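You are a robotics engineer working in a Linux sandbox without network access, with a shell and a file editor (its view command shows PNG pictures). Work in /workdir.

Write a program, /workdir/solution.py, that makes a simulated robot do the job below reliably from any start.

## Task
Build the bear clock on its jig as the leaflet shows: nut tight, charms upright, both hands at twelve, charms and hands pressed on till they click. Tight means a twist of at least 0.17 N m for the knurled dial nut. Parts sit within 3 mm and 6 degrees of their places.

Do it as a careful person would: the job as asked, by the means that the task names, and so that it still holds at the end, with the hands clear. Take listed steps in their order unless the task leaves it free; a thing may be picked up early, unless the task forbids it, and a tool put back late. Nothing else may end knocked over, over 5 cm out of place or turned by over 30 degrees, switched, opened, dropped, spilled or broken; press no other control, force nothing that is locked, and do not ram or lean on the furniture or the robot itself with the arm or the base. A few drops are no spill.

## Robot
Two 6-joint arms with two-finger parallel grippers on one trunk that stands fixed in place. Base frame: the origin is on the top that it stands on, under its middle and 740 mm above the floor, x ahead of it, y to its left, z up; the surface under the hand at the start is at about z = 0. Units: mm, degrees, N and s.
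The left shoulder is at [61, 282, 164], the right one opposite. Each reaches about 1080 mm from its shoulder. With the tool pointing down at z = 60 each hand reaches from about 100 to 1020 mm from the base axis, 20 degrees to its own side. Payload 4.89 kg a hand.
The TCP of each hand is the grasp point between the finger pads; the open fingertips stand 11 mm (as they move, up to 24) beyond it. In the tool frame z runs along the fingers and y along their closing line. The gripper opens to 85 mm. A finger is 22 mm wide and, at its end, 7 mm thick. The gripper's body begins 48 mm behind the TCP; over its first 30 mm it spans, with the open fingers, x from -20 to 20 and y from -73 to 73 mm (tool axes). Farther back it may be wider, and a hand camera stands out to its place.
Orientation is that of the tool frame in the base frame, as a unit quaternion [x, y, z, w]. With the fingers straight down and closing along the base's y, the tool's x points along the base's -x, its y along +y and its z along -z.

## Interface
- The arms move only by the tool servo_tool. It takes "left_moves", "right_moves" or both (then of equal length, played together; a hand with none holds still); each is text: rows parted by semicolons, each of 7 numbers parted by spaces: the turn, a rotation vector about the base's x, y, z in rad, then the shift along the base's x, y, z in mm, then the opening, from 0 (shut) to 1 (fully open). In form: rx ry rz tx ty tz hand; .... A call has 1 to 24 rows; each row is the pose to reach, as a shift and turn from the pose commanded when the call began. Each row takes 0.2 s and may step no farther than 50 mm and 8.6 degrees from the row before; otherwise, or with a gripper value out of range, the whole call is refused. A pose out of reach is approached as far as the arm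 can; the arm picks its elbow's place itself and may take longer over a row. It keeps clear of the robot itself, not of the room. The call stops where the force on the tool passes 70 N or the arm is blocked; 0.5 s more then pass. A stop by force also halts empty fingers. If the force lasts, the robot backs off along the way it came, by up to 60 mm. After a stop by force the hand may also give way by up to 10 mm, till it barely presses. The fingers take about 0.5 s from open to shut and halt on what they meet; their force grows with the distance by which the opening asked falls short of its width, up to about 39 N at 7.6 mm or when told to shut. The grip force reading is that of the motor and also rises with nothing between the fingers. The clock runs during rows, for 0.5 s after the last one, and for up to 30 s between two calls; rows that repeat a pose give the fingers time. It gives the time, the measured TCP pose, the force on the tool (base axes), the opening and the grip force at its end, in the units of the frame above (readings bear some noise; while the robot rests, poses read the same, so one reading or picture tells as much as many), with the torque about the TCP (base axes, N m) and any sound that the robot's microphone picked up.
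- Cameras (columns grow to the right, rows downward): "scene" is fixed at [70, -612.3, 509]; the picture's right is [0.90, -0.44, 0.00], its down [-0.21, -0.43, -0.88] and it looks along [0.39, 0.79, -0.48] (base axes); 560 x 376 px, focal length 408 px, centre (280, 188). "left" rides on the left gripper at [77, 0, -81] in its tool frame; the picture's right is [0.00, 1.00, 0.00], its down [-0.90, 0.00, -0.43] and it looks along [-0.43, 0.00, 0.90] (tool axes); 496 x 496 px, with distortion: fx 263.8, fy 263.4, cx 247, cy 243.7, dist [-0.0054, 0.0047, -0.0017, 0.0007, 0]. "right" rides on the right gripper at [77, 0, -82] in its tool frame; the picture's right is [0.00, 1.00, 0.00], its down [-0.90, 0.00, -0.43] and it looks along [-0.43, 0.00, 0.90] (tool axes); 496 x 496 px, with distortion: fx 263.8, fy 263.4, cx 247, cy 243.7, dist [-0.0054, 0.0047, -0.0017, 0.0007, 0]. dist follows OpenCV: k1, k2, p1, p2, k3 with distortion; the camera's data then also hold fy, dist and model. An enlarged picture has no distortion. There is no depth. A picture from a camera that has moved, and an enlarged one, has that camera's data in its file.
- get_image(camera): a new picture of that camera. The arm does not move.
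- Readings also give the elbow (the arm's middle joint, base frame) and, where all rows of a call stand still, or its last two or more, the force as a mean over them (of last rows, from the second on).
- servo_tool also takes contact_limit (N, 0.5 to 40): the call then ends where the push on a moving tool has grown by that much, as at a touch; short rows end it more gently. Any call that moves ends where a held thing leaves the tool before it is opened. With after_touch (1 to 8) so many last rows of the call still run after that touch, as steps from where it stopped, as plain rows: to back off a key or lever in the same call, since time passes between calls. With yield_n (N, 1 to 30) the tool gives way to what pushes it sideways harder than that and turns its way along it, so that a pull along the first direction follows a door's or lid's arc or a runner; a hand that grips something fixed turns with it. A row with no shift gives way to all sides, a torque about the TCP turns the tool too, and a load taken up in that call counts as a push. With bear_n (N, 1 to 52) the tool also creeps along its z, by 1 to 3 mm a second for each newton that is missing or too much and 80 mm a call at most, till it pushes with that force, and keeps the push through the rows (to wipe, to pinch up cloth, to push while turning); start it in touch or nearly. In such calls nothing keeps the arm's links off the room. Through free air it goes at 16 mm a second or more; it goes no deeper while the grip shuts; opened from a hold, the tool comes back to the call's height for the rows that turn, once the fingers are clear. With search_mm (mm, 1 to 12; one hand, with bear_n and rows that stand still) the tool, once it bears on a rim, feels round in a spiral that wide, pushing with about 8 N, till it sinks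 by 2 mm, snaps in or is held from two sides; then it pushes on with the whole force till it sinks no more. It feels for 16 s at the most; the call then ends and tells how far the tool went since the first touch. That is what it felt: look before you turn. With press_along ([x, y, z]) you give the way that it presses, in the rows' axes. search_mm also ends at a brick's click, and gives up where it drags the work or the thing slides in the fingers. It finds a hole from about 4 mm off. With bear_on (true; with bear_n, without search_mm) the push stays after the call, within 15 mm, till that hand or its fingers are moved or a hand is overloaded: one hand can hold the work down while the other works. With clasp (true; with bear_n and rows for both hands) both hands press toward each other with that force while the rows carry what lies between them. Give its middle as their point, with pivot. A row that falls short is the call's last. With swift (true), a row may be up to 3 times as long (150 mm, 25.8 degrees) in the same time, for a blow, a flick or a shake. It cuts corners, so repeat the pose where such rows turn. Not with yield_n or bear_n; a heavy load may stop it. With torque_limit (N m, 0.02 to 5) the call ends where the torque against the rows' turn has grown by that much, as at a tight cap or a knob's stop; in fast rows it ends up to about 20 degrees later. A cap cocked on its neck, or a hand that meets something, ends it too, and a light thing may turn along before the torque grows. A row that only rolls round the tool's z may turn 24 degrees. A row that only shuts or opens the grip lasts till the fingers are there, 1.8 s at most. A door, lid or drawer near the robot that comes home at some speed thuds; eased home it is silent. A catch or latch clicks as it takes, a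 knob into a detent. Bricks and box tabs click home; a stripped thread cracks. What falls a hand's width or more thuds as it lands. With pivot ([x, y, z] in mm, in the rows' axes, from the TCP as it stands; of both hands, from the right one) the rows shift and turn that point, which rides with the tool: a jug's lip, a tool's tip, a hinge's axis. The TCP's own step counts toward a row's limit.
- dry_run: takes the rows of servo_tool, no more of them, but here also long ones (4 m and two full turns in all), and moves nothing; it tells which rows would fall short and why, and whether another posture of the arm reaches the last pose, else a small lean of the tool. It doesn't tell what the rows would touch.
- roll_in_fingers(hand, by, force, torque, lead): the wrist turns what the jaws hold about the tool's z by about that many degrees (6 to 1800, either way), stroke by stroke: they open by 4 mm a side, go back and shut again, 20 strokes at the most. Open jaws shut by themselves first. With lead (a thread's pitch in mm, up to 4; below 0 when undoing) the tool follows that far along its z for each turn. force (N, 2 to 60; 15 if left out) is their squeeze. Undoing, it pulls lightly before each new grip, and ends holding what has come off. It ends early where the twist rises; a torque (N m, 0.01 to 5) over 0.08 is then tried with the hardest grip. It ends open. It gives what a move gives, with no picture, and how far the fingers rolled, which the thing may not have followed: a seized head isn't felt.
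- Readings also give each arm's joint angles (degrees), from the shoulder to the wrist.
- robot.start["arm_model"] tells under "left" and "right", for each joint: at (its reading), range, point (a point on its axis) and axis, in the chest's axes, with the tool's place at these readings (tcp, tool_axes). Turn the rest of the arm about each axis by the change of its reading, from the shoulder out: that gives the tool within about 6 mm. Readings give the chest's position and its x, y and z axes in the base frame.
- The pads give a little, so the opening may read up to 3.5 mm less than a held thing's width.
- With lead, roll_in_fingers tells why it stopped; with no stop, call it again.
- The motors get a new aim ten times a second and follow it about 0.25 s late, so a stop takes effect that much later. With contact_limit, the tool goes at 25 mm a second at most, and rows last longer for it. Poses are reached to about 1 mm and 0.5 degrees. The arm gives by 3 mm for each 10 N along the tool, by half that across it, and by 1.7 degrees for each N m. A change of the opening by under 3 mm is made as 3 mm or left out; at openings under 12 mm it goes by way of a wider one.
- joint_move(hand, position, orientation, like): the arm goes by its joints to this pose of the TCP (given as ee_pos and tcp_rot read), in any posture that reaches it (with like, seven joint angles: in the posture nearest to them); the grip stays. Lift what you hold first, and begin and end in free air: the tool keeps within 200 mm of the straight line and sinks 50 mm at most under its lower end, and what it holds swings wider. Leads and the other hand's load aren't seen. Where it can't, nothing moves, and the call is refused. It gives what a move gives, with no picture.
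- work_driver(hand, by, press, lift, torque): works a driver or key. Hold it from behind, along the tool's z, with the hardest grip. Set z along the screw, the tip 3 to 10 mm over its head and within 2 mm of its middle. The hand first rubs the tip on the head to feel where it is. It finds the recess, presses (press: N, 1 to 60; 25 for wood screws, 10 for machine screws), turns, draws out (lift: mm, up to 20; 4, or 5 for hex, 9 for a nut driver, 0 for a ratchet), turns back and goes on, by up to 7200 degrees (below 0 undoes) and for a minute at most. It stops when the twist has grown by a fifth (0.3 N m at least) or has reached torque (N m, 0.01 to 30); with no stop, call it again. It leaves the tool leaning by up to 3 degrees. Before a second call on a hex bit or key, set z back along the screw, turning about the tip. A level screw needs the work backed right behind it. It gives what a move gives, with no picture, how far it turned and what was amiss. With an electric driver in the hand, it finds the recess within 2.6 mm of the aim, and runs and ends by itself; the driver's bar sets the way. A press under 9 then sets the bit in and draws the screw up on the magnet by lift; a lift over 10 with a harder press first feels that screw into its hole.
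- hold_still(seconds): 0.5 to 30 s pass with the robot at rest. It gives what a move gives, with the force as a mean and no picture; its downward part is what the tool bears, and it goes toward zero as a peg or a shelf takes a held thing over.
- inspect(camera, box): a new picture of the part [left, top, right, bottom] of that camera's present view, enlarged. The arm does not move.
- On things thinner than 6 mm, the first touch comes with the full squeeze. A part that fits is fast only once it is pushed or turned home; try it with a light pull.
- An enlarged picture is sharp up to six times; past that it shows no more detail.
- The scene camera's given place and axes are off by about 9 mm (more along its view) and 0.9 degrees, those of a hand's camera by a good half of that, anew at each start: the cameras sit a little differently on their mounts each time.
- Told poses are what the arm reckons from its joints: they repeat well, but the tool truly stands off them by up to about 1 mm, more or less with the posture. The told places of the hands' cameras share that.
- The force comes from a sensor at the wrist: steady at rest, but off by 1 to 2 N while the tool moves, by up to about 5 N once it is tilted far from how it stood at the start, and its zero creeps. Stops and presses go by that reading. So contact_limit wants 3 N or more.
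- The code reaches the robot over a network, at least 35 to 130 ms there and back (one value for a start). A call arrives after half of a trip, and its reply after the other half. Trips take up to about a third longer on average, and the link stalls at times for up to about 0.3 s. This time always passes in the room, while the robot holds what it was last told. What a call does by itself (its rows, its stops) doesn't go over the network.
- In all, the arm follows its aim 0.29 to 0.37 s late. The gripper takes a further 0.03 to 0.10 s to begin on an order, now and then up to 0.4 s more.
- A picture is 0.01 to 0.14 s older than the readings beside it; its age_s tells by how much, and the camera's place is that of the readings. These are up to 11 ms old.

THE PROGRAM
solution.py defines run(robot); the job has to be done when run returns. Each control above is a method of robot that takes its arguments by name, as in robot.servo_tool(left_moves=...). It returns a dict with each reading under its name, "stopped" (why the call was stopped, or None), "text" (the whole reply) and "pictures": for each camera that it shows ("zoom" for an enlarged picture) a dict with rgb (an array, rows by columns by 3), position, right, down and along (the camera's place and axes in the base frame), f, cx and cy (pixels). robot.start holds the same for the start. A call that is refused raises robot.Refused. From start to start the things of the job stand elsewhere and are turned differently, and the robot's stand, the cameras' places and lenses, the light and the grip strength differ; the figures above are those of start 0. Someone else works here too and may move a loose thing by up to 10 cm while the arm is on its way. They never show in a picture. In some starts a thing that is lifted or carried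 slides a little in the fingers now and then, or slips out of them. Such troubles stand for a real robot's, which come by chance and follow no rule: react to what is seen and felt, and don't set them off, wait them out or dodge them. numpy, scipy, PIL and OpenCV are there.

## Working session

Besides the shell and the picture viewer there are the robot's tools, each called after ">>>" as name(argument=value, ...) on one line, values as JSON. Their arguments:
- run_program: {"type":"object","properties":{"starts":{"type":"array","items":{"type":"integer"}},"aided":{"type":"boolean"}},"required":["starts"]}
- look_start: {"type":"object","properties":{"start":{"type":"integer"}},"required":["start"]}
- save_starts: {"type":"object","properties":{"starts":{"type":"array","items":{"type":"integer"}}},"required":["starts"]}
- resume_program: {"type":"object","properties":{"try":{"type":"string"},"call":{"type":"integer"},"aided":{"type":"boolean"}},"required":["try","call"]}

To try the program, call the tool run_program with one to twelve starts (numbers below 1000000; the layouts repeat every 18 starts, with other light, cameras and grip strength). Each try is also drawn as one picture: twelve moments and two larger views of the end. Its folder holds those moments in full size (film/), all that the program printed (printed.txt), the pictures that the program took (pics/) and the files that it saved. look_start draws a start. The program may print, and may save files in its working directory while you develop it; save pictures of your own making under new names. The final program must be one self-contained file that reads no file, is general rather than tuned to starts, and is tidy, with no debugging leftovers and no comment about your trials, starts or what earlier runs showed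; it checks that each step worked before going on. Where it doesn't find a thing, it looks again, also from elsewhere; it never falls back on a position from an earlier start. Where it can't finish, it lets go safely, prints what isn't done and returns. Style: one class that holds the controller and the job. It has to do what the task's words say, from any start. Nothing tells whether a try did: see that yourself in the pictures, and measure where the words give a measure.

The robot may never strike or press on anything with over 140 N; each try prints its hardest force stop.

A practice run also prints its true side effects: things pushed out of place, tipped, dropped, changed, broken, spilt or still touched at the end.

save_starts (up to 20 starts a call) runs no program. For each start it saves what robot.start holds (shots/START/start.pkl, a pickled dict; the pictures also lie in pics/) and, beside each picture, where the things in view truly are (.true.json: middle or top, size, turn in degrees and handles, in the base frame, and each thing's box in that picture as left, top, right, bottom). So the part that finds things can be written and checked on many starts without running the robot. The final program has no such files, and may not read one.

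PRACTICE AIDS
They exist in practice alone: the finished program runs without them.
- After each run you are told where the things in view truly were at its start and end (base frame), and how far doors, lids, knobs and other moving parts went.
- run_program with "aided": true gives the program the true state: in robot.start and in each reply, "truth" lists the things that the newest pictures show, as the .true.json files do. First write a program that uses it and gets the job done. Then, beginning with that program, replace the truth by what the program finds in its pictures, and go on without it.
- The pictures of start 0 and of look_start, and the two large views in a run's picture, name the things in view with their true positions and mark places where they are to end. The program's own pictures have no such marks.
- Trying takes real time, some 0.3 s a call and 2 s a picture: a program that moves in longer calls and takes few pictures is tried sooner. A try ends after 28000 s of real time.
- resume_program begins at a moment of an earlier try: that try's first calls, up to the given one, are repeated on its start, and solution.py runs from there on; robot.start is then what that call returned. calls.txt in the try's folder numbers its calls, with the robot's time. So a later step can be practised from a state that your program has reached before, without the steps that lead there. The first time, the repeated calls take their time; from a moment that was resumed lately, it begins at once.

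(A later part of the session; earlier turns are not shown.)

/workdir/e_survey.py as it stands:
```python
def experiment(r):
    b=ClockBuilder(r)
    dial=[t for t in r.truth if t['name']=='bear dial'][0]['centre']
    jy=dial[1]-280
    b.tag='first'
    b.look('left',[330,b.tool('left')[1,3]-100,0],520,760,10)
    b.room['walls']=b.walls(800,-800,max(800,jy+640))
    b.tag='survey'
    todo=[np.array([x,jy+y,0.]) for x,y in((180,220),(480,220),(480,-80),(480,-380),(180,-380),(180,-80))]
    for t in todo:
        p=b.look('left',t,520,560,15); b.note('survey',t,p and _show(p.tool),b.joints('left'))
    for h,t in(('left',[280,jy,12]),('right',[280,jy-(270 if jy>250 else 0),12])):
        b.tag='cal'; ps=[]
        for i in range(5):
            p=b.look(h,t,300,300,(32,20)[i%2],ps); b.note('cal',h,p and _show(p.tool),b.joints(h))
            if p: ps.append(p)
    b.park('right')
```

```bash
cd /workdir && cat src/d_motion.py src/e_survey.py
```

```text
class ClockBuilder:
    """Controls the two arms and builds the clock."""

    def __init__(self, robot):
        self.robot = robot
        self.state = robot.start
        self.at_rest, self.heard = True, ""
        self.random = np.random.default_rng(0)
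        self.opening = {hand: FULL_OPENING for hand in SIDE}
        self.load = {hand: NO_LOAD for hand in SIDE}
        self.mount, self.lens, self.mount_error, self.overviews, self.tint = {}, {}, {}, {}, {}
        for hand in SIDE:
            shown = robot.start["pictures"][hand]
            self.mount[hand] = inverse(self.tool(hand)) @ camera_pose(shown)
            self.lens[hand] = shown["f"], np.array([shown["cx"], shown["cy"]])
            self.mount_error[hand] = np.eye(4)
            self.overviews[hand] = [shown["rgb"]]
        self.calibrated = set()
        self.room = {"table": [solid(np.eye(4), 3000, 3000, -100, 0)], "mast": MAST,
                     "clutter": [solid(np.eye(4), 3000, 3000, 0, 28)], "unexplored": unexplored(-3000, 3000),
                     "walls": walls(800, self.tool("right")[1, 3] - 300, self.tool("left")[1, 3] + 300)}
        self.main = self.active = "left"
        self.jig = self.rack = self.dial = self.block = None
        self.hints = {kind: [] for kind in KINDS}
        self.bench, self.mounted, self.failed_grips = [], [], []
        self.done = []  #dev

    # ------------------------------------------------------------------------ readings

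    def command(self, name, **arguments):
        reply = getattr(self.robot, name)(**arguments)
        if "left_ee_pos" in reply:
            self.state, self.at_rest = reply, name == "hold_still"
        self.heard += str(reply.get("heard") or "") + " "
        return reply

    def tool(self, hand):
        pose = shift(*self.state[hand + "_ee_pos"])
        pose[:3, :3] = Rotation.from_quat(self.state[hand + "_tcp_rot"]).as_matrix()
        return pose

    def joints(self, hand):
        read = np.delete(np.array(self.state[hand + "_joint angles"], float), 2)
        solved = joints_for(hand, self.tool(hand))[0]
        return solved if np.abs(solved - read).max() < 5 else read

    def width(self, hand):
        return self.state[hand + "_gripper_width"]

    # ------------------------------------------------------------------------ keeping clear

    def obstacles(self, ignore=()):
        """The solids of the room, except the groups named in ignore."""
        return [body for name, group in self.room.items() if name not in ignore for body in group]

    def spheres(self, hand, joints, opening, load):
        tools, links = arm_at(hand, joints)
        local = np.vstack([gripper_spheres(opening), load])
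        carried = local[:, :3] @ tools[:, :3, :3].transpose(0, 2, 1) + tools[:, None, :3, 3]
        return np.concatenate([links, carried], 1), np.r_[LINKS[:, 5], local[:, 3]]

    def clearance(self, hand, joints, bodies, opening=None, load=None, other=PARKED):
        """For each row of joint angles, how far the arm stays from the bodies, itself and the other arm."""
        joints = np.reshape(joints, (-1, 6))
        result = np.full(len(joints), -np.inf)
        out = (UPPER_ARM * np.sin(np.radians(joints[:, 1])) + FOREARM * np.sin(np.radians(joints[:, 1:3].sum(1)))
               + WRIST * np.cos(np.radians(joints[:, 1:3].sum(1) - joints[:, 3])))
        valid = ((joints >= JOINT_LOW) & (joints <= JOINT_HIGH)).all(1) & (out > 60)
        if not valid.any():
            return result
        centres, radii = self.spheres(hand, joints[valid], self.width(hand) if opening is None else opening,
                                      self.load[hand] if load is None else load)
        gaps = [(distance_to(body, centres[:, WRIST_ON:]) - radii[WRIST_ON:]).min(1) for body in PEDESTALS]
        for body in bodies:
            near = distance_to(body, centres[:, len(LINKS) - 1]) < (np.inf if body.half[2] > 20 or len(self.load[hand]) > 30 else 260)
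            gaps.append(np.full(len(centres), np.inf))
            gaps[-1][near] = (distance_to(body, centres[near]) - radii).min(1, initial=np.inf)
        link = np.r_[LINKS[:, 6], np.full(len(radii) - len(LINKS), 4)]
        inner, outer = link <= 1, (link >= 2) & (radii > 7)
        pairs = np.linalg.norm(centres[:, inner, None] - centres[:, None, outer], axis=3) - radii[inner, None] - radii[outer]
        gaps.append(pairs[:, link[outer] - link[inner, None] >= 2].min(1) - SELF_MARGIN)
        others, other_radii = self.spheres(OTHER[hand], other, self.width(OTHER[hand]), self.load[OTHER[hand]])
        mine, theirs = radii > 7, other_radii > 7
        pairs = np.linalg.norm(centres[:, mine, None] - others[0, theirs], axis=3)
        gaps.append((pairs - radii[mine, None] - other_radii[theirs]).min((1, 2)) - SELF_MARGIN)
        result[valid] = np.min(gaps, 0)
        return result

    def route(self, hand, goal, ignore=()):
        """Postures from the present one to the goal, with clear joint-space lines between them."""
        start, bodies, other = self.joints(hand), self.obstacles(ignore), self.joints(OTHER[hand])
        ends = self.clearance(hand, [start, goal], bodies, other=other)
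        known = {}

        def clear(a, b):
            key = a.tobytes() + b.tobytes()
            if key not in known:
                postures = np.linspace(a, b, 2 * steps_between(hand, a, b, 36, 8) + 1)
                need = np.full(len(postures), 12.0)
                for end, gap in zip((start, goal), ends):
                    need = np.minimum(need, gap - 1 + np.abs(postures - end).max(1) / 2)
                known[key] = (self.clearance(hand, postures, bodies, other=other) >= need).all()
            return known[key]

        def displaced(posture, offset):
            return joints_for(hand, shift(*offset) @ arm_at(hand, posture)[0][0])[0]

        def detours():
            yield []
            for height in (30, 60, 100, 160, 240):
                over_start, over_goal = displaced(start, (0, 0, height)), displaced(goal, (0, 0, height))
                yield from ([over_goal], [over_start], [over_start, over_goal])
            for attempt in range(400):
                shares = self.random.uniform([0, 0.2, 0.75], [0.25, 0.8, 1])[self.random.random(3) < 0.7]
                yield [displaced(start + (goal - start) * share, self.random.normal([0, 0, 50], 40 + attempt / 3))
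                       for share in shares]

        for stops in detours():
            path = [start, *stops, goal]
            if (self.clearance(hand, stops, bodies, other=other) > 0).all() and all(map(clear, path, path[1:])):
                return path
        return None

    # ------------------------------------------------------------------------ moving

    def follow(self, hand, poses, **options):
        """Sends tool poses as rows. Returns why the arm stopped early, or None."""
        for first in range(0, len(poses), ROWS):
            now = self.tool(hand)
            rows = [[*rotation_between(now, pose), *(pose - now)[:3, 3], self.opening[hand] / FULL_OPENING]
                    for pose in poses[first:first + ROWS]]
            text = ";".join(" ".join("%.5f" % number for number in row) for row in rows)
            reply = self.command("servo_tool", **{hand + "_moves": text}, **options)
            if reply["stopped"]:
                return reply["stopped"]
            if apart(self.tool(hand), poses[first:first + ROWS][-1])[0] > 15:
                return "fell short"
        return None

    def slide(self, hand, goal, step=30.0, rest=0, **options):
        """Moves the tool along a straight line."""
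        now = self.tool(hand)
        distance, angle = apart(now, goal)
        count = int(max(distance / step, angle / 6)) + 1
        poses = [between(now, goal, (row + 1) / count) for row in range(count)]
        return self.follow(hand, poses + [goal] * rest, **options)

    def settle(self, hand, goal, tolerance=0.35):
        """Corrects the tool's pose till it is at the goal."""
        for _ in range(4):
            distance, angle = apart(self.tool(hand), goal)
            if distance < tolerance and angle < 0.4:
                break
            self.slide(hand, goal, rest=1)

    def set_opening(self, hand, opening):
        self.opening[hand] = min(opening, FULL_OPENING)
        self.follow(hand, [self.tool(hand)] * 2)

    def move_joints(self, hand, goal, ignore=(), pace=1.0):
        """Takes a clear way to a posture and tells whether the arm got there."""
        path = self.route(hand, goal, ignore)
        if path is None:
            self.note("no route", hand, goal)  #dev
            return False
        poses = []
        for a, b in zip(path, path[1:]):
            leg = list(arm_at(hand, np.linspace(a, b, steps_between(hand, a, b, 44 * pace, 7.6 * pace) + 1)[1:])[0])
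            poses += leg + leg[-1:]
        stopped = self.follow(hand, poses)
        distance, angle = apart(self.tool(hand), poses[-1])
        if stopped or distance > 4 or angle > 2: self.note("MOVE FAILED", hand, stopped, distance, angle, self.state["text"][-400:])  #dev
        return not stopped and distance < 4 and angle < 2

    def park(self, hand):
        if np.abs(self.joints(hand) - PARKED).max() > 3 and not self.move_joints(hand, PARKED):
            self.retreat(hand)
            if not self.move_joints(hand, PARKED):
                raise RuntimeError("the %s arm finds no way out of the work area" % hand)

    def travel(self, hand, goal, ignore=(), pace=1.0):
        """Takes the tool to a pose, with the other arm parked, and tells whether it got there."""
        self.park(OTHER[hand])
        self.active = hand
        return self.move_joints(hand, joints_for(hand, goal)[0], ignore, pace)

    def retreat(self, hand, distance=60.0, ignore=()):
        """Backs the tool off, straight up or along its own axis, whichever keeps it clearer."""
        now, bodies = self.tool(hand), self.obstacles(ignore)
        goals = [shift(z=distance) @ now, now @ shift(z=-distance), shift(z=distance / 2) @ now, now @ shift(z=-distance / 2)]
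        gaps = self.clearance(hand, joints_for(hand, goals), bodies)
        self.slide(hand, goals[np.argmax(np.minimum(gaps, 5))], step=20)

    # ------------------------------------------------------------------------ looking

    def photograph(self, hand, target, span):
        """A picture from the hand's camera, enlarged to a span (mm) round the target."""
        if not self.at_rest:
            self.command("hold_still", seconds=0.5)
        focal, centre = self.lens[hand]
        seen = apply(inverse(self.tool(hand) @ self.mount[hand] @ self.mount_error[hand]), target)
        half = int(np.clip(span / 2 / seen[2] * focal, 42, PICTURE / 2))
        left, top = np.clip(seen[:2] / seen[2] * focal + centre, half, PICTURE - half).astype(int) - half
        box = [int(left), int(top), int(left + 2 * half), int(top + 2 * half)]
        shown = self.command("inspect", camera=hand, box=box)["pictures"]["zoom"]
        picture = Record(hand=hand, rgb=np.asarray(shown["rgb"]), told=camera_pose(shown), focal=shown["f"],
                         centre=np.array([shown["cx"], shown["cy"]]) - 0.5, tool=self.tool(hand), opening=self.width(hand),
                         joints={name: self.joints(name) for name in SIDE}, fields={})
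        if hand not in self.tint or span > 500:
            self.overviews[hand].append(picture.rgb)
            self.tint[hand] = table_tint(self.overviews[hand])
        picture.camera = picture.told @ self.mount_error[hand]
        self.keep(picture, target)  #dev
        picture.colours = colours(picture.rgb, self.tint[hand])
        picture.smooth = cv2.GaussianBlur(picture.rgb.astype(np.float32), (0, 0), 0.8)
        picture.robot = robot_mask(picture)
        return picture

    def viewpoints(self, hand, target, distance, span, slant, unlike=()):
        """Clear tool poses that see the target, the best first.

        The line of sight is wanted at the slant from the vertical, and away from the lines of
        the pictures in unlike.
        """
        mount = self.mount[hand] @ self.mount_error[hand]
        above_fingers = min(18.0, np.degrees(span / 2 / distance))
        sight = (mount @ turn("x", above_fingers))[:3, 2]
        level = np.degrees(np.arctan2(-sight[0], sight[2]))
        poses, costs = [], []
        for yaw, lean, stretch in product(range(-180, 180, 20), (-45, -32, -20, -8, 8, 20, 32, 45), (1.0, 1.3, 1.7)):
            pose = turn("z", yaw) @ turn("y", level - lean) @ DOWN
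            line = pose[:3, :3] @ sight
            poses.append(shift(*(target - distance * stretch * line - pose[:3, :3] @ mount[:3, 3])) @ pose)
            angles = [np.degrees(np.arccos(min(1, line @ unit(target - other.camera[:3, 3])))) for other in unlike]
            costs.append(abs(abs(lean) - slant) / 15 + 5 * (stretch - 1) + max(0, 35 - min(angles, default=35)) / 5)
        joints = joints_for(hand, poses)
        effort = np.abs(joints - self.joints(hand)).max(1) / 100 + np.abs(joints[:, 5]) / 200
        bodies = self.obstacles()
        tall = self.obstacles(("unexplored", "clutter", "movement")) + PEDESTALS
        for index in np.argsort(costs + effort)[:np.isfinite(effort).sum()]:
            if self.clearance(hand, joints[index], bodies)[0] < 12:
                continue
            ray = np.linspace(apply(poses[index], mount[:3, 3]), target + [0, 0, 15], 30)[:-2]
            links = np.vstack([arm_at(hand, joints[index])[1][0, :WRIST_ON], arm_at(OTHER[hand], PARKED)[1][0, :WRIST_ON]])
            if (np.linalg.norm(ray[:, None] - links, axis=2).min() > 75
                    and all(distance_to(body, ray).min() > 5 for body in tall)):
                yield poses[index]

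    def look(self, hand, target, distance, span, slant=25, unlike=()):
        """Moves the hand to see the target and returns a picture, or None where it cannot."""
        target = np.array(target, float)
        for _, pose in zip(range(3), self.viewpoints(hand, target, distance, span, slant, unlike)):
            if self.travel(hand, pose):
                return self.photograph(hand, target, span)
        return None

    def look_round(self, hand, target, distance, span, slants):
        """Pictures of the target from several sides."""
        pictures = []
        for slant in slants:
            pictures += filter(None, [self.look(hand, target, distance, span, slant, pictures)])
        return pictures

    # ------------------------------------------------------------------------ the survey

    def find_jig(self):
        """Looks along the bench till the jig is seen; the arm on its side becomes the main one."""
        pictures = []
        middle = self.tool("left")[1, 3] - 140
        for slant, across in product((10, 28), (0, -300, 300, -600, -900)):
            hand = "left" if middle + across > -100 else "right"
            pictures += self.look_round(hand, [330, middle + across, 0], 520, 760, [slant])
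            merit, pose = max((search(group, pale_wood, JIG_PLAN, JIG_EDGES, BOARD_TOP, range(0, 90, 3), calibrate=True)
                               for group in (pictures[-1:], pictures)[:len(pictures)]), key=lambda found: found[0], default=(0, None))
            self.note("jig", merit)  #dev
            if merit > 0.8 and hand != ("left" if pose[1, 3] > 0 else "right"):
                hand = OTHER[hand]
                pictures += self.look_round(hand, pose[:3, 3], 520, 760, [slant])
            if merit > 0.8:
                self.room["jig"] = jig_solids(pose)
                pose, close = self.calibrate(hand, pose, JIG_EDGES)
                if pose is not None:
                    turned = [pose @ turn("z", 90 * quarter) for quarter in range(4)]
                    self.jig = max(turned, key=lambda p: fit_pose(close, p, printed(FULL_WALL_EDGES), [1], FLAT, slack=[0.05] * 6)[1])
                    self.main, self.room["jig"] = hand, jig_solids(self.jig)
                    return
        raise RuntimeError("the jig is nowhere to be seen")

    def calibrate(self, hand, pose, edges):
        """Finds how a hand's camera sits, from several views of one board.

        Returns the board's pose, or None if the views do not agree, and the pictures.
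        """
        pictures = self.look_round(hand, pose[:3, 3] + [0, 0, BOARD_TOP], 300, 300, (32, 20, 32, 20, 32))
        pose, agreement, error = fit_pose(pictures, pose, printed(edges), [12, 12, 8, 5, 3, 2, 1, 1], FLAT, True)
        self.note("calibrated", hand, agreement, _show(pose), error[:3, 3])  #dev
        if agreement < 0.28 or len(pictures) < 3:
            return None, pictures
        self.calibrated.add(hand)
        self.mount_error[hand] = self.mount_error[hand] @ error
        for picture in pictures:
            picture.camera = picture.told @ self.mount_error[hand]
        return pose, pictures

    def overview(self, slant):
        """Pictures that cover the bench round the jig."""
        side, middle = SIDE[self.main], self.jig[1, 3]
        return [picture for x, y in ((180, 220), (490, 220), (490, -80), (490, -380), (180, -380), (180, -80))
                for picture in self.look_round(self.main, [x, middle + side * y, 0], 520, 560, [slant])]

    def find_dial(self, pictures):
        """The pose of the loose dial's face, or None."""
        found = [search(pictures, pale_wood, DIAL_PLAN, DIAL_EDGES, height, range(0, 360, 6), free=FREE) for height in (69, 40, 9)]
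        merit, pose = max(found, key=lambda one: one[0])
        self.note("dial", [round(m, 2) for m, _ in found], _show(pose))  #dev
        return pose if merit > 1.0 else None

    def find_block(self, pictures):
        """Looks for the block that is meant to bear the loose dial, when the dial is not on it."""
        found = [search(pictures, dark_wood, BLOCK_PLAN, BLOCK_EDGES, 60, [yaw], [(self.jig, 130), (self.dial, 60)]) for yaw in range(0, 90, 10)]
        merit, pose = max(found, key=lambda one: one[0])
        self.note("block", merit, _show(pose))  #dev
        if merit > 0.7:
            self.block, self.room["block"] = pose, [solid(pose, 50, 50, 0, 60)]

    def survey(self):
        """Finds the jig and maps what stands round it."""
        self.find_jig()
        side, (x, y) = SIDE[self.main], self.jig[:2, 3]
        self.room["walls"] = walls(x + 495, y - 640, y + 640)
        pictures = self.overview(22)
        score, leaflet = match_plan(pictures, paper, LEAFLET_PLAN, 0, range(-130, -49, 2))
        self.note("leaflet", score, _show(leaflet))  #dev
        self.dial = self.find_dial(pictures)
        if self.dial is None:
            pictures += self.overview(8)
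            self.dial = self.find_dial(pictures)
        if self.dial is None:
            raise RuntimeError("the dial is nowhere to be seen")
        self.room["dial"] = dial_solids(self.dial)
        self.room["block"] = [column(shift(*self.dial[:2, 3]), 75, 0, self.dial[2, 3] - 9)]
        if tilt_of(self.dial) > 5 or self.dial[2, 3] < 60:
            self.find_block(pictures)
        merit, rack = search(pictures, pale_wood, RACK_PLAN, RACK_EDGES, RACK_TOP, range(0, 180, 3),
                             [(self.jig, 150), (self.dial, 130), (shift(x, y - side * 900), 350)])
        self.note("rack", merit, _show(rack))  #dev
        if merit > 0.75:
            self.rack, self.room["rack"] = rack, [solid(rack, 112, 84, 0, RACK_TOP)]
        if score > 0.45:
            right, left = sorted((y - side * 650, y + side * 520))
            self.room["leaflet"] = leaflet_solids(leaflet)
            self.room["unexplored"] = unexplored(-3000, right) + unexplored(left, 3000)
        self.bench = pictures
        self.gather_hints(pictures)
        for pose, edges in ((self.jig, JIG_EDGES), (self.rack, RACK_EDGES)):
            if len(self.calibrated) < 2 and pose is not None and np.linalg.norm(pose[:3, 3] - SHOULDER[OTHER[self.main]]) < 1050:
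                self.calibrate(OTHER[self.main], pose, edges)
```

```bash
cd /workdir && cat src/f_parts.py src/g_grasp.py
```

```text
    # ------------------------------------------------------------------------ finding parts

    def landing(self, picture, pixel):
        """Where a part seen at the pixel would lie, or None if the line of sight meets no place for one."""
        line = on_plane(picture, pixel, np.arange(min(280, picture.camera[2, 3]), -3, -2)[:, None])
        first = {name: min(np.argmax(np.r_[distance_to(body, line) < 0, True]) for body in group)
                 for name, group in self.room.items() if name not in ("clutter", "unexplored", "movement") and group}
        support = min(first, key=first.get)
        place = line[max(0, first[support] - 6)]
        taken = [(self.dial @ offset)[:3, 3] for _, offset in self.mounted]
        if support == "dial":
            taken += list(apply(self.dial, lifted(EARS * 1.05, 10)))
        if (support in ("leaflet", "mast", "walls") or place[0] < -30 or any(np.linalg.norm((place - spot)[:2]) < 19 for spot in taken)
                or any(distance_to(body, place) < 0 for body in PEDESTALS + self.room["unexplored"][::3] * ("leaflet" in self.room))):
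            return None
        return place

    def sightings(self, picture, kind):
        """The patches in a picture that may be parts of the kind, each with its place."""
        found, model = [], KINDS[kind]
        depth = np.linalg.norm(on_plane(picture, [PICTURE / 2] * 2, 10) - picture.camera[:3, 3])
        for outline in blobs(picture, kind, depth):
            middle, sides, _ = cv2.minAreaRect(outline)
            place = self.landing(picture, middle)
            if place is not None:
                sight = place - picture.camera[:3, 3]
                scale = sight @ picture.camera[:3, 2] / picture.focal
                area = cv2.contourArea(outline) * scale ** 2 * (unit(sight) @ picture.camera[:3, 2])
                if model.length[0] < max(sides) * scale < model.length[1] and model.area[0] < area < model.area[1]:
                    found.append(Record(place=place, outline=outline))
        return found

    def gather_hints(self, pictures):
        """Notes where parts seem to lie."""
        for picture, kind in product(pictures, self.hints):
            for seen in self.sightings(picture, kind):
                known = [hint for hint in self.hints[kind] if np.linalg.norm((hint.place - seen.place)[:2]) < 25]
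                if known:
                    known[0].votes += 1
                else:
                    self.hints[kind].append(Record(place=seen.place, votes=1))
        self.room["movement"] = [column(shift(*hint.place[:2]), 52, 0, 56) for hint in self.hints.get("movement", ())]

    def forget(self, kind, place):
        self.hints[kind] = [hint for hint in self.hints[kind] if np.linalg.norm((hint.place - place)[:2]) > 25]

    def floating(self, kind, pose):
        """How far a part in this pose is above its support. A peg may stick in a hole of a board."""
        bodies = self.obstacles(("clutter", "unexplored", "movement", "walls", "mast"))
        whole, body = (min(distance_to(body, apply(pose, points)).min() for body in bodies)
                       for points in (KINDS[kind].hull, KINDS[kind].corners))
        return body - 0.35 if whole < -4 and tilt_of(pose) < 12 and pose[2, 3] > 4 else whole

    def unrest(self, kind, pose):
        return max(0.0, abs(self.floating(kind, pose)) - 1.5)

    def recognise(self, kind, pictures, views, near):
        """The pose of the part whose patches the views show, and a merit up to 1."""
        poses, misses = guess_poses(views, kind, near)
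        likely = np.argsort(misses + 0.15 * (1 - poses[:, 2, 2]))[:120]
        likely = likely[np.argsort([misses[index] + 0.06 * self.unrest(kind, poses[index]) for index in likely])]
        upright = np.argsort(misses + 100 * (poses[:, 2, 2] < 0.99))[:4 if KINDS[kind].period > 1 else 1]
        tried, best = [], (None, 0.0)
        for guess in poses[np.r_[upright, likely]]:
            if len(tried) < 16 and best[1] < 0.75 and all(apart(guess, other)[1] > 20 for other in tried):
                pose, merit = fit_part(pictures, kind, guess, (50, 50, 50, 8, 8, 40), by_colour=True)
                merit -= 0.03 * self.unrest(kind, pose) + 0.1 * (tilt_of(pose) > 110)
                tried.append(guess)
                best = max(best, (pose, merit), key=lambda found: found[1])
        self.tried = len(tried)  #dev
        if best[1] > 0.3 and tilt_of(best[0]) < 6:
            level = fit_part(pictures, kind, planar(*best[0][:3, 3], yaw_of(best[0])), (3, 3, 3, 0.01, 0.01, 5))
            return level if level[1] > best[1] - 0.08 else best
        return best

    def examine(self, hand, kind, place):
        """Looks closely at a place from up to three sides. Returns the part there, or None, and the number of looks."""
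        pictures, views = [], []
        for slant in (32, 32, 20):
            picture = self.look(hand, place, 160 + KINDS[kind].length[1], 90 + KINDS[kind].length[1], slant, pictures)
            if picture is None:
                break
            pictures.append(picture)
            seen = sorted(self.sightings(picture, kind), key=lambda patch: np.linalg.norm(patch.place - place))
            if seen and np.linalg.norm(seen[0].place - place) < (25 if views else 50):
                views.append((picture, seen[0].outline))
                place = seen[0].place
            if len(pictures) > 1:
                pose, merit = self.recognise(kind, pictures, views, place) if views else (None, 0.0)
                self.note("examined", kind, place, len(views), merit, pose is not None and (_show(pose), round(self.floating(kind, pose), 1)))  #dev
                if merit > (0.6 if len(pictures) == 2 else 0.45):
                    if KINDS[kind].period == 1 and tilt_of(pose) > 90:
                        pose = pose @ turn("x", 180) @ shift(z=-2 * KINDS[kind].middle[2])
                    gap = self.floating(kind, pose)
                    return Record(kind=kind, pose=shift(z=-gap * (gap < 2.5)) @ pose, pictures=pictures), len(pictures)
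                if merit < 0.2:
                    break
        if pictures:
            self.gather_hints([self.photograph(hand, place, 480)])
        return None, len(pictures)

    def awkwardness(self, hand, place):
        """A cost for working at a place with a hand: close to its base, far out, or after a change of arms."""
        distance = np.linalg.norm((place - SHOULDER[hand])[:2])
        return 5 * ramp(distance, 270, 170) + 4 * ramp(distance, 850, 920) + 1.5 * (hand != self.active)

    def locate(self, kind):
        """Finds a loose part of the kind, searching the bench again when the hints run out."""
        for slant in (None, 34, 12, 45):
            if slant:
                self.gather_hints(self.overview(slant))
            tried = [np.full(3, np.inf)]
            while True:
                hints = [hint for hint in self.hints[kind] if np.linalg.norm(tried - hint.place, axis=1).min() > 20]
                if not hints:
                    break
                hint = max(hints, key=lambda hint: 25 * hint.votes - np.linalg.norm(hint.place - self.jig[:3, 3]))
                place = hint.place
                tried.append(place)
                self.forget(kind, place)
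                for hand in sorted(self.calibrated, key=lambda hand: self.awkwardness(hand, place)):
                    part, looks = self.examine(hand, kind, place)
                    if part:
                        self.forget(kind, part.pose[:3, 3])
                        part.relayed = hint.votes >= RELAYED
                        return part
                    if looks > 1:
                        break
        raise RuntimeError("no loose %s is to be seen" % kind)

    # ------------------------------------------------------------------------ picking up and putting down

    def gripper_gaps(self, tools, opening, bodies):
        """For each tool pose, how far the gripper stays from the bodies."""
        local = gripper_spheres(opening)
        centres = local[:, :3] @ tools[:, :3, :3].transpose(0, 2, 1) + tools[:, None, :3, 3]
        near = [body for body in bodies if distance_to(body, tools[:, :3, 3]).min() < 190]
        return np.min([(distance_to(body, centres) - local[:, 3] - 4 * (local[:, 3] > 10)).min(1) for body in near], 0)

    def reachable(self, hand, tools, opening, bodies, margin=0.7):
        return self.clearance(hand, joints_for(hand, tools), bodies, opening, NO_LOAD).min() > margin

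    def round_seat(self, kind):
        """The obstacles that count while a part is being seated."""
        return self.obstacles(["clutter", "spindle", "movement"] + ["jig"] * (kind == "movement"))

    def can_seat(self, hand, kind, seated, width, margin):
        return (self.reachable(hand, [seated, shift(z=50) @ seated], width + 5, self.round_seat(kind), margin)
                and self.reachable(hand, shift(z=-15) @ seated, width, []))

    def crowd(self, part):
        """Points round a part at which all its pictures show some other thing."""
        steps = np.arange(-54, 55, 3.0)
        points = apply(part.pose, KINDS[part.kind].middle) + np.array(list(product(steps, steps, (-8, -3, 2, 7))))
        points = points[points[:, 2] > 1]
        for picture in part.pictures:
            own = cv2.dilate(silhouette(picture, KINDS[part.kind].layers, part.pose), np.ones((15, 15), np.uint8)) > 0
            if len(points):
                points = points[sample(membership(picture, "other") * ~own * (1 - picture.robot), project(picture, points)) > 0.6]
        return points

    def grip_costs(self, part, tools, widths):
        """What it costs to take a part with the tool in each pose: for leaning, for neighbours and for earlier failures."""
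        costs, crowd = np.degrees(np.arccos(np.clip(-tools[:, 2, 2], -1, 1))) / 25, self.crowd(part)
        for index, (tool, width) in enumerate(zip(tools, widths)):
            x, y, z = apply(inverse(tool), crowd).T
            costs[index] += min(40, ((np.abs(x) < 13) & (np.abs(y) < (width + PLAY) / 2 + 9) & (z < fingertip(width) + 1)).sum()) / 4
        for failed in self.failed_grips:
            costs += 3 * (np.linalg.norm(tools[:, :3, 3] - failed[:3, 3], axis=1) < 25) * (np.abs(tools[:, :3, 1] @ failed[:3, 1]) > 0.95)
        return costs

    def grip_choices(self, part, seat):
        """Clear ways to take a part, the best first: (hand, grip, whether it can go straight to its seat)."""
        grips = [grip for grip in KINDS[part.kind].grips if (part.pose @ grip.pose)[2, 2] < -0.3]
        local = np.array([grip.pose for grip in grips])
        widths, pitches, asides, costs = np.array([(grip.width, grip.pitch, grip.aside, grip.cost) for grip in grips]).T
        tools, place = part.pose @ local, part.pose[:3, 3]
        bodies = self.obstacles(["clutter"] + ["movement"] * (part.kind == "movement"))
        bodies += [column(shift(*hint.place), 17, -10, 9) for group in self.hints.values() for hint in group
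                   if 60 < np.linalg.norm(hint.place - place) < 200]
        usable, direct = np.ones(len(grips), bool), (asides == 0) & (np.abs(pitches) <= 10 * (part.kind in CLICKING))
        for width in np.unique(widths.round()):
            group = widths.round() == width
            usable[group] = np.minimum(*(self.gripper_gaps(tools[group], width + extra, bodies) for extra in (0, PLAY))) > 0.9
            group &= usable & direct
            if group.any():
                direct[group] = self.gripper_gaps(seat @ local[group], width + 5, self.round_seat(part.kind)) > 0.9
        costs[usable] += self.grip_costs(part, tools[usable], widths[usable])
        costs += np.maximum(pitches / 25, -pitches / 12)
        choices = []
        for hand in self.calibrated:
            at_part, at_seat = joints_for(hand, tools)[:, 5], joints_for(hand, seat @ local)[:, 5]
            fetching = costs + self.awkwardness(hand, place) + np.abs(at_part - self.joints(hand)[5]) / 300
            seating = fetching + self.awkwardness(hand, seat[:3, 3]) + np.abs(at_seat - at_part) / 300 + np.abs(pitches) / 10
            choices += [(fetching[index] + 7.5, index, hand, False) for index in np.flatnonzero(usable & np.isfinite(fetching))]
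            choices += [(seating[index] - part.relayed * 20, index, hand, True) for index in np.flatnonzero(usable & direct & np.isfinite(seating))]
        for cost, index, hand, straight in sorted(choices):
            tool, width = tools[index], widths[index]
            way = [tool, tool @ shift(z=-20), tool @ shift(z=-STANDOFF), shift(z=12) @ tool @ shift(z=-STANDOFF)]
            if self.reachable(hand, way, width + PLAY, bodies) and (not straight or self.can_seat(hand, part.kind, seat @ local[index], width, 0.7)):
                self.note("grip", hand, straight, "cost", cost, "dir", round(yaw_of(local[index] @ DOWN)), "pitch", pitches[index], "own", grips[index].cost)  #dev
                yield hand, grips[index], straight

    def holding(self, hand):
        return self.width(hand) > 6 and self.opening[hand] == 0

    def let_go(self, hand, play=7.0):
        self.set_opening(hand, self.width(hand) + play)
        self.load[hand] = NO_LOAD

    def lower_till_borne(self, hand):
        """Lowers what the hand holds till something bears it."""
        if self.holding(hand):
            now = self.tool(hand)
            self.slide(hand, shift(z=fingertip(0) - now[2, 3]) @ now, step=4, contact_limit=4)

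    def carry(self, hand, points, radius):
        self.load[hand] = np.c_[points, np.full(len(points), radius)]

    def close_on(self, hand, goal, width):
        """Feels forward to a pose and shuts the fingers. Tells whether they hold something of the width."""
        opening = self.opening[hand]
        self.slide(hand, goal @ shift(z=-20))
        self.slide(hand, goal, step=4, rest=1, contact_limit=6)
        self.note("down", (self.tool(hand) - goal)[:3, 3], self.state["stopped"] is not None)  #dev
        if apart(self.tool(hand), goal)[0] < 2.5:
            self.set_opening(hand, 0)
            self.note("shut", self.width(hand), width)  #dev
            if abs(self.width(hand) - width) < 4:
                return True
            self.set_opening(hand, opening)
        self.failed_grips.append(goal)
        self.slide(hand, goal @ shift(z=-STANDOFF), step=15)
        return False

    def pick(self, hand, part, grip):
        """From the stand-off, checks that the part is still there and lifts it. Tells whether it is held."""
        model = KINDS[part.kind]
        picture = self.photograph(hand, apply(part.pose, model.middle), model.length[1] + 45)
        pose, merit = fit_part([picture], part.kind, part.pose, (4, 4, 0.02, 0.02, 0.02, 3))
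        self.note("standoff", merit, _show(pose), (pose - part.pose)[:3, 3])  #dev
        if merit < 0.4 or not self.close_on(hand, pose @ grip.pose, grip.width):
            return False
        self.follow(hand, [shift(z=rise) @ pose @ grip.pose @ shift(z=-back) for rise, back in ((4, 0), (12, 0), (12, 18), (12, STANDOFF))])
        self.carry(hand, apply(inverse(grip.pose), model.hull[::len(model.hull) // 24]), 3)
        return self.holding(hand)

    def measure_held(self, hand, kind, held):
        """How a part sits in the fingers, starting from how it is thought to; None if it cannot be told."""
        model = KINDS[kind]
        picture = self.photograph(hand, apply(self.tool(hand) @ held, model.middle), model.length[1] + 25)
        tool, pads = self.tool(hand), shift(z=fingertip(self.width(hand)) - 3)
        best = fit_part([picture], kind, tool @ held, (2, 2, 2, 0.03, 0.03, 5), tool)
        first = best[1]  #dev
        for x, z, angle in product((0, -4, 4), (0, 4), (0, -15, 15)):
            if best[1] < 0.7 or (x, z, angle) == (0, 0, 0):
                guess = tool @ shift(x, 0, z) @ pads @ turn("y", angle) @ inverse(pads) @ held
                pose, merit = fit_part([picture], kind, guess, (3, 3, 3, 0.5, 5, 10), tool)
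                best = max(best, (pose, merit - 0.06), key=lambda found: found[1])
        self.note("held", first, best[1], apply(inverse(tool) @ best[0], model.middle) - apply(held, model.middle), np.degrees(rotation_between(held, inverse(tool) @ best[0])))  #dev
        return inverse(tool) @ best[0] if best[1] > 0.35 else None

    def free_spots(self, seat):
        """Places on the bare table from which a hand can take a part to the seat, the best first."""
        hand = min(self.calibrated, key=lambda hand: self.awkwardness(hand, seat[:3, 3]) - 1.4 * (hand != self.active))
        spots = np.array([(x, self.jig[1, 3] - SIDE[self.main] * y, 0) for x in range(180, 601, 20) for y in range(-200, 501, 20)], float)
        spots = spots[np.abs(np.linalg.norm(spots - SHOULDER[hand], axis=1) - 570) < 240]
        room = np.min([distance_to(body, spots + [0, 0, 5]) for body in self.obstacles(("table", "clutter")) + PEDESTALS], 0)
        for group in self.hints.values():
            for hint in group:
                room = np.minimum(room, np.linalg.norm(spots - hint.place, axis=1) - 35)
        bare = np.zeros(len(spots))
        around = spots[:, None] + lifted(np.vstack([ring(12, 6), ring(26, 12), ring(40, 18)]), 0)
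        for picture in self.bench:
            table = (np.hypot(picture.colours[..., 0], picture.colours[..., 1]) < 0.12) * (1 - picture.robot)
            bare = np.maximum(bare, sample(table.astype(np.float32), project(picture, around)).mean(1))
        merit = np.minimum(room, 70) + 300 * bare - np.linalg.norm(spots - seat[:3, 3], axis=1) / 20 + self.random.uniform(0, 10, len(spots))
        return spots[room > 20][np.argsort(-merit[room > 20])]

    def set_down(self, hand, kind, held, seat):
        """Puts the held part on a free spot, as nearly face up as the gripper allows."""
        model, opening, bodies = KINDS[kind], self.width(hand) + 7, self.obstacles(("clutter",))
        face, spheres, spots = held[:3, 2], gripper_spheres(opening), self.free_spots(seat)
        wanted = np.degrees(np.arctan2(face[0], -face[2]))
        spots = spots[np.linalg.norm(spots - SHOULDER[hand], axis=1) < 900][:40]
        for short, spot, yaw in product((0, 20, 40, 60, 80), spots, self.random.permutation(12) * 30):
            tool = turn("z", yaw) @ turn("y", wanted - np.sign(wanted) * min(short, abs(wanted))) @ DOWN
            if short == 0:
                tool = twist([0, 0, 0, *np.degrees(np.cross(tool[:3, :3] @ face, [0, 0, 1]))]) @ tool
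            lowest = apply(tool @ held, model.hull)[:, 2].min()
            drop = max(0.0, lowest + 1 - (apply(tool, spheres[:, :3])[:, 2] - 1.2 * spheres[:, 3]).min())
            tool = shift(*(spot - apply(tool @ held, model.middle))[:2], drop - lowest) @ tool
            way = [shift(z=45) @ tool, tool, shift(z=8) @ tool @ shift(z=-STANDOFF)]
            if drop < 1.5 + short / 5 and self.reachable(hand, way, opening, bodies, 0.5) and self.travel(hand, way[0]):
                self.note("set down", spot, "short", short, "lean", wanted, "drop", drop)  #dev
                self.slide(hand, shift(z=6) @ tool)
                self.slide(hand, shift(z=-3 * (drop == 0)) @ tool, step=1.2, contact_limit=3.5)
                self.let_go(hand)
                self.slide(hand, way[2], step=15)
                self.hints[kind].append(Record(place=spot + [0, 0, 10], votes=RELAYED))
                return
            if not self.holding(hand):
                return self.recover(hand, kind, self.tool(hand)[:3, 3])
        raise RuntimeError("there is no room to put the %s down" % kind)

    def recover(self, hand, kind, place):
        """After a part was missed or lost: looks afresh round the place where it was."""
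        self.note("RECOVER", kind, place, self.state["stopped"])  #dev
        self.load[hand] = NO_LOAD
        if self.opening[hand] == 0:
            self.set_opening(hand, 25)
        self.forget(kind, place)
        self.gather_hints(self.look_round(hand, [*place[:2], 10], 360, 480, [25, 25]))
```

```bash
cd /workdir && cat src/h_fit.py src/i_dial.py
```

```text
    # ------------------------------------------------------------------------ fitting small parts

    def seat_of(self, kind, offset):
        return (self.jig if kind == "movement" else self.dial) @ offset

    def sight_seat(self, hand, kind, offset, hiding):
        """Measures a seat from where the hand is, by the jig or the dial; the part itself is at hiding."""
        seat = self.seat_of(kind, offset)
        picture = self.photograph(hand, seat[:3, 3], 340)
        for name, pose in [(kind, hiding)] + [(name, self.dial @ place) for name, place in self.mounted]:
            picture.robot[cv2.dilate(silhouette(picture, KINDS[name].layers, pose), np.ones((5, 5), np.uint8)) > 0] = 1
        base, agreement, _ = fit_pose([picture], seat @ inverse(offset), printed(JIG_EDGES if kind == "movement" else DIAL_EDGES),
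                                      [5, 4, 3, 2, 1.5, 1, 0.7], slack=[3, 3, 1, 0.1, 0.1, 3])
        self.note("base", agreement, _show(base))  #dev
        if agreement < 0.4:
            return seat
        if kind != "movement":
            self.dial = planar(*base[:2, 3], DIAL_TOP, yaw_of(base))
        return base @ offset

    def hold_over(self, hand, kind, offset, held):
        """Carries a part over its seat and measures both.

        Returns how the part is held, and the tool's pose with the part seated, which is None
        where the part sits too badly in the fingers.
        """
        above = shift(z=ENTRY[kind] + 24) @ self.seat_of(kind, offset) @ inverse(held)
        measured = self.measure_held(hand, kind, held) if self.travel(hand, above) and self.holding(hand) else None
        if measured is None:
            return held, None
        seat = self.sight_seat(hand, kind, offset, self.tool(hand) @ measured)
        if KINDS[kind].period == 1:
            measured = measured @ turn("z", yaw_of(inverse(self.tool(hand) @ measured) @ seat))
        seated = seat @ inverse(measured)
        fits = tilt_of(seated @ DOWN) < (5 if kind == "nut" else 25) and self.can_seat(hand, kind, seated, self.width(hand), -1.5)
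        return measured, seated if fits else None

    def bring(self, kind, offset):
        """Fetches a part to above its seat. Returns the hand, how the part is held and the tool's pose with it seated."""
        for _ in range(10):
            part, seat = self.locate(kind), self.seat_of(kind, offset)
            for _, (hand, grip, straight) in zip(range(8), self.grip_choices(part, seat)):
                self.set_opening(hand, grip.width + PLAY)
                if self.travel(hand, part.pose @ grip.pose @ shift(z=-STANDOFF), ["movement"] * (kind == "movement")):
                    break
            else:
                self.note("NO GRIP", kind, _show(part.pose))  #dev
                continue
            if not self.pick(hand, part, grip):
                self.recover(hand, kind, part.pose[:3, 3])
                continue
            if kind == "movement":
                self.room["movement"] = []
            if straight:
                held, seated = self.hold_over(hand, kind, offset, inverse(grip.pose))
                if seated is not None:
                    return hand, held, seated
            else:
                held = self.measure_held(hand, kind, inverse(grip.pose))
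            self.put_aside(hand, kind, inverse(grip.pose) if held is None else held, seat)
        raise RuntimeError("the %s cannot be brought to its place" % kind)

    def put_aside(self, hand, kind, held, seat):
        if self.holding(hand):
            self.set_down(hand, kind, held, seat)
        else:
            self.recover(hand, kind, self.tool(hand)[:3, 3])

    def clicked(self):
        return self.heard.rfind("snap") > self.heard.rfind("pop")

    def push(self, hand, seated, force):
        """Pushes down toward a pose till the force is felt. Returns by how much the tool is short."""
        goal = shift(z=-3 - force / 3) @ seated
        self.slide(hand, goal, step=max(1.0, apart(self.tool(hand), goal)[0] / 21), contact_limit=force)
        self.note("pushed", force, (self.tool(hand) - seated)[:3, 3], self.heard.split(), self.state["stopped"] is None and self.state["text"][-330:])  #dev
        return self.tool(hand)[2, 3] - seated[2, 3]

    def insert(self, hand, kind, seated, feel):
        """Lowers the held part into its seat; with feel, it feels round for the way in. Tells whether it is in."""
        force, above = 22 if kind in CLICKING else 7, shift(z=ENTRY[kind] + 3) @ seated
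        self.slide(hand, above)
        self.settle(hand, above)
        self.heard = ""
        short = self.push(hand, seated, force)
        if feel and short > 2.5 and not self.clicked() and self.holding(hand):
            self.follow(hand, [self.tool(hand)] * 2, bear_n=force, search_mm=3, press_along=[0, 0, -1])
            short = self.tool(hand)[2, 3] - seated[2, 3]
            self.note("SEARCHED", (self.tool(hand) - seated)[:3, 3], self.heard.split())  #dev
        if kind in CLICKING and short < 4.5 and not self.clicked():
            short = self.push(hand, seated, 32)
        return short < 2.5 or self.clicked()

    def place(self, kind, offset):
        """Brings a part into its seat and lets go. Returns the hand and how it held the part, or None."""
        hand, held, seated = self.bring(kind, offset)
        for attempt in range(3):
            if self.insert(hand, kind, seated, attempt > 0):
                self.let_go(hand, 6)
                self.slide(hand, shift(z=STANDOFF) @ self.tool(hand), step=12)
                return hand, held
            self.slide(hand, shift(z=ENTRY[kind] + 24) @ seated, step=10)
            held, seated = self.hold_over(hand, kind, offset, held)
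            if seated is None:
                break
        self.put_aside(hand, kind, held, self.seat_of(kind, offset))
        return None

    def inspect_seat(self, hand, kind, offset):
        """From above a seat: its pose and that of the part in it, which is None if none is seen."""
        model = KINDS[kind]
        seat = self.sight_seat(hand, kind, offset, self.seat_of(kind, offset))
        picture = self.photograph(hand, apply(seat, model.middle), model.length[1] + 30)
        best = None, 0.4
        for yaw in (0, -8, 8, -16, 16, -26, 26):
            if best[1] < 0.65:
                found = fit_part([picture], kind, seat @ turn("z", yaw), (0.15, 0.15, 2, 0.05, 0.05, 6))
                best = max(best, found, key=lambda one: one[1])
        self.note("seated", kind, best[1], best[0] is not None and _show(inverse(seat) @ best[0]))  #dev
        return seat, best[0]

    def turn_home(self, hand, pose, seat, held, width):
        """Takes a seated part again and turns it upright."""
        start = planar(*seat[:2, 3], pose[2, 3], yaw_of(pose)) @ inverse(held)
        self.slide(hand, start @ shift(z=-STANDOFF))
        if self.close_on(hand, start, width):
            self.slide(hand, planar(*seat[:2, 3], pose[2, 3], yaw_of(seat)) @ inverse(held), rest=2)
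            self.let_go(hand, 6)
            self.slide(hand, shift(z=STANDOFF) @ self.tool(hand), step=12)

    def press_on(self, hand, kind, seat):
        """Presses on the top of a part with the fingertips."""
        above, opening = self.tool(hand), self.opening[hand]
        touching = planar(*apply(seat, [0, 0, KINDS[kind].layers[0][2] + 0.5 + fingertip(0)]), yaw_of(above @ DOWN)) @ DOWN
        self.set_opening(hand, 6)
        self.slide(hand, shift(z=9) @ touching, rest=1)
        self.push(hand, touching, 38)
        self.slide(hand, above, step=12)
        self.set_opening(hand, opening)

    def fit(self, kind, offset):
        """Mounts a part, and retouches it till a picture shows that it sits right. Returns the hand."""
        for _ in range(4):
            placed = self.place(kind, offset)
            if placed is None:
                continue
            hand, held = placed
            for attempt in range(4):
                seat, pose = self.inspect_seat(hand, kind, offset)
                if pose is None and not self.clicked():
                    break
                error = np.eye(4) if pose is None else inverse(seat) @ pose
                if abs(wrap(yaw_of(error), KINDS[kind].period)) > (3 if attempt < 2 else 5):
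                    self.note("TURN HOME")  #dev
                    self.turn_home(hand, pose, seat, held, self.opening[hand] - 6)
                elif kind in CLICKING and not self.clicked() and (attempt < 2 or error[2, 3] > 0.8):
                    self.note("PRESS ON")  #dev
                    self.press_on(hand, kind, seat)
                else:
                    return hand
            if self.clicked():
                break
            self.recover(hand, kind, seat[:3, 3])
        raise RuntimeError("the %s does not sit right in its place" % kind)

    # ------------------------------------------------------------------------ the dial

    def relocate_dial(self):
        """Looks at the dial afresh, first where it is thought to be."""
        hand = min(self.calibrated, key=lambda hand: self.awkwardness(hand, self.dial[:3, 3]) + 3 * (hand != self.active))
        pictures = self.look_round(hand, self.dial[:3, 3], 400, 480, (25, 25))
        pose, agreement, _ = fit_pose(pictures, self.dial, printed(DIAL_EDGES), [8, 5, 3, 2, 1])
        self.note("dial again", agreement, _show(pose))  #dev
        for slant in (None, 22, 35):
            if agreement < 0.55:
                pictures += self.overview(slant) if slant else []
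                pose = self.find_dial(pictures)
                agreement = float(pose is not None)
        if pose is None:
            raise RuntimeError("the dial is nowhere to be seen")
        self.dial, self.room["dial"] = pose, dial_solids(pose)
        if self.block is None and (tilt_of(pose) > 5 or pose[2, 3] < 60):
            self.find_block(pictures + self.bench)

    def sight_spindle(self):
        """The dial's seat, from how the movement lies in its nest."""
        nest = self.jig @ shift(z=NEST_FLOOR)
        pictures = self.look_round(self.main, apply(nest, [0, 0, 20]), 240, 170, (28, 28))
        pose, merit = fit_part(pictures, "movement", nest, (2, 2, 1, 0.02, 0.02, 2))
        self.note("spindle", merit, _show(inverse(nest) @ pose))  #dev
        if merit < 0.35:
            raise RuntimeError("the movement is no longer in its nest")
        return planar(*pose[:2, 3], DIAL_TOP, yaw_of(pose))

    def lifting_way(self, grip, tool):
        """Tool poses that take the gripped dial into the air."""
        if not grip.hinged:
            return [shift(z=rise) @ tool for rise in np.linspace(6, max(60, 150 - self.dial[2, 3]), 14)]
        ear = self.dial @ grip.ear
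        upright = planar(*ear[:3, 3], yaw_of(ear))
        way = [between(ear, upright, min(1, index / 8)) for index in range(len(RAISING))]
        way = [shift(*upright[:3, :3] @ step[:3, 3]) @ pose @ inverse(ear) @ tool for pose, step in zip(way, RAISING)]
        return way + [shift(z=rise) @ way[-1] for rise in range(10, 91, 16)]

    def dial_grips(self, seat):
        """The hands and grips with which the dial can be taken and seated, the best first."""
        bodies, round_seat = self.obstacles(("clutter", "dial")), self.obstacles(("clutter", "dial", "jig", "spindle"))
        for grip, hand in product(ear_grips(), sorted(self.calibrated, key=lambda hand: hand != self.main)):
            tool = shift(z=2.5 * grip.hinged) @ self.dial @ grip.pose
            steps = LAYING[::2] if grip.hinged else [shift(z=80)]
            if (self.reachable(hand, [tool, *self.lifting_way(grip, tool)[::3]], EAR_WIDTH, bodies)
                    and self.reachable(hand, [tool, tool @ shift(z=-STANDOFF)], 80, bodies)
                    and self.reachable(hand, [seat @ at_ear(grip, step) @ grip.pose for step in [*steps, np.eye(4)]], 70, round_seat)):
                self.note("dial grip", hand, grip.hinged, _show(grip.pose @ DOWN))  #dev
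                yield hand, grip

    def take_dial(self, hand, grip):
        """From the stand-off, checks that the dial is still there and lifts it. Tells whether it is held."""
        picture = self.photograph(hand, self.dial[:3, 3], 900)
        pose, agreement, _ = fit_pose([picture], self.dial, printed(DIAL_EDGES), [4, 3, 2, 1], slack=[3, 3, 1, 0.3, 0.3, 3])
        self.note("dial standoff", agreement, _show(pose))  #dev
        if agreement < 0.4:
            return False
        self.dial = planar(*pose[:2, 3], 9, yaw_of(pose)) if pose[2, 3] < 11.5 and tilt_of(pose) < 1.5 else pose
        if not self.close_on(hand, self.dial @ grip.pose, EAR_WIDTH):
            return False
        self.follow(hand, self.lifting_way(grip, self.tool(hand)))
        self.room["dial"] = []
        return self.holding(hand)

    def measure_dial(self, hand, held):
        """How the dial sits in the fingers; as it was thought to, if the picture does not tell."""
        picture = self.photograph(hand, apply(self.tool(hand), [40, 0, 0]), 900)
        tool = self.tool(hand)
        fits = [fit_pose([picture], tool @ turn("y", droop) @ turn("z", yaw) @ held, printed(DIAL_EDGES), [6, 4, 3, 2, 1, 0.7])
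                for droop, yaw in [*product((0, -6, 6), (0, -4, 4)), *product((-12, 12, -19, 19), [0])]]
        pose, agreement, _ = max(fits, key=lambda found: found[1])
        self.note("dial held", agreement, _show(pose), _show(inverse(tool @ held) @ pose))  #dev
        return inverse(tool) @ pose if agreement > 0.4 else held

    def carry_dial(self, hand, grip, seat):
        """Carries the lifted dial to above the spindle. Returns how it is held, or None if it does not get there."""
        if grip.hinged:
            way = [seat @ at_ear(grip, step) @ grip.pose for step in LAYING]
            self.carry(hand, apply(inverse(grip.pose) @ at_ear(grip, turn("y", -88)), DIAL_POINTS), 8)
            there = self.travel(hand, way[0], pace=0.5) and not self.slide(hand, way[1], step=12) and not self.follow(hand, way[2:])
            held = inverse(grip.pose) @ at_ear(grip, turn("y", -28))
        else:
            held = self.measure_dial(hand, inverse(grip.pose))
            self.carry(hand, apply(held, DIAL_POINTS), 6)
            there = self.travel(hand, shift(z=70) @ seat @ inverse(held), pace=0.5)
        return held if there and self.holding(hand) else None

    def lower_dial(self, hand, grip, seat, held):
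        """Threads the dial over the spindle and on to the boss, measuring it on the way. Tells whether it is down."""
        def tool_at(height):
            return seat @ at_ear(grip, shift(-0.0013 * height ** 2 * grip.hinged, 0, height)) @ inverse(level)

        def swung(height):
            return level @ at_ear(grip, turn("y", -grip.hinged * height / 3.8))

        top = 92 if grip.hinged else 48
        for heights in ([top], [top], np.arange(top, 20, -3), np.arange(20, -1, -2)):
            held = self.measure_dial(hand, held)
            swing = np.degrees(np.arcsin((self.tool(hand) @ held @ grip.ear)[2, 0])) * grip.hinged
            level = held @ at_ear(grip, turn("y", swing))
            if not self.holding(hand) or apart(self.tool(hand), tool_at(heights[0]))[0] > (45 if heights[0] == top else 12):
                return False
            self.slide(hand, tool_at(heights[0]), step=6, rest=1)
            self.follow(hand, [tool_at(height) for height in [*heights, heights[-1]]], contact_limit=8)
            held = swung(heights[-1])
        for radius in (1.0, 2.0, 3.0, None):
            proud = (self.tool(hand) @ self.measure_dial(hand, held))[2, 3] - DIAL_TOP
            if radius is None or not 2.5 < proud < 10:
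                return proud < 2.5
            self.note("WIGGLE", radius)  #dev
            self.follow(hand, [seat @ planar(x, y, 0, radius * (-1) ** (step // 3)) @ inverse(level)
                               for step, (x, y) in enumerate(ring(radius, 18))] + [tool_at(0)] * 2)

    def seat_dial(self, hand, grip, seat):
        """Puts the lifted dial on the movement and lets go."""
        held = self.carry_dial(hand, grip, seat)
        above = self.tool(hand)
        for _ in range(3 * (held is not None)):
            if self.lower_dial(hand, grip, seat, held) or not self.holding(hand):
                break
            self.note("DIAL RETRY")  #dev
            self.slide(hand, above, step=6)
        else:
            self.lower_till_borne(hand)
        self.dial = seat if held is not None else planar(*(above @ inverse(grip.pose))[:2, 3], 30, 0)
        self.let_go(hand, 16)
        self.slide(hand, self.tool(hand) @ shift(z=-STANDOFF - 10), step=10)

    def mount_dial(self):
        origin, seat = self.dial[:3, 3], self.sight_spindle()
        for _ in range(9):
            self.relocate_dial()
            distance, angle = apart(self.dial, seat)
            if distance < 3 and angle < 4:
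                self.dial = planar(*self.dial[:2, 3], DIAL_TOP, yaw_of(self.dial))
                self.gather_hints(self.look_round(self.main, [*origin[:2], 20], 420, 520, (25,)))
                return
            for hand, grip in self.dial_grips(seat):
                self.set_opening(hand, 80)
                if self.travel(hand, self.dial @ grip.pose @ shift(z=-STANDOFF)):
                    if self.take_dial(hand, grip):
                        self.seat_dial(hand, grip, seat)
                    break
        raise RuntimeError("the dial does not go on to the movement")
```

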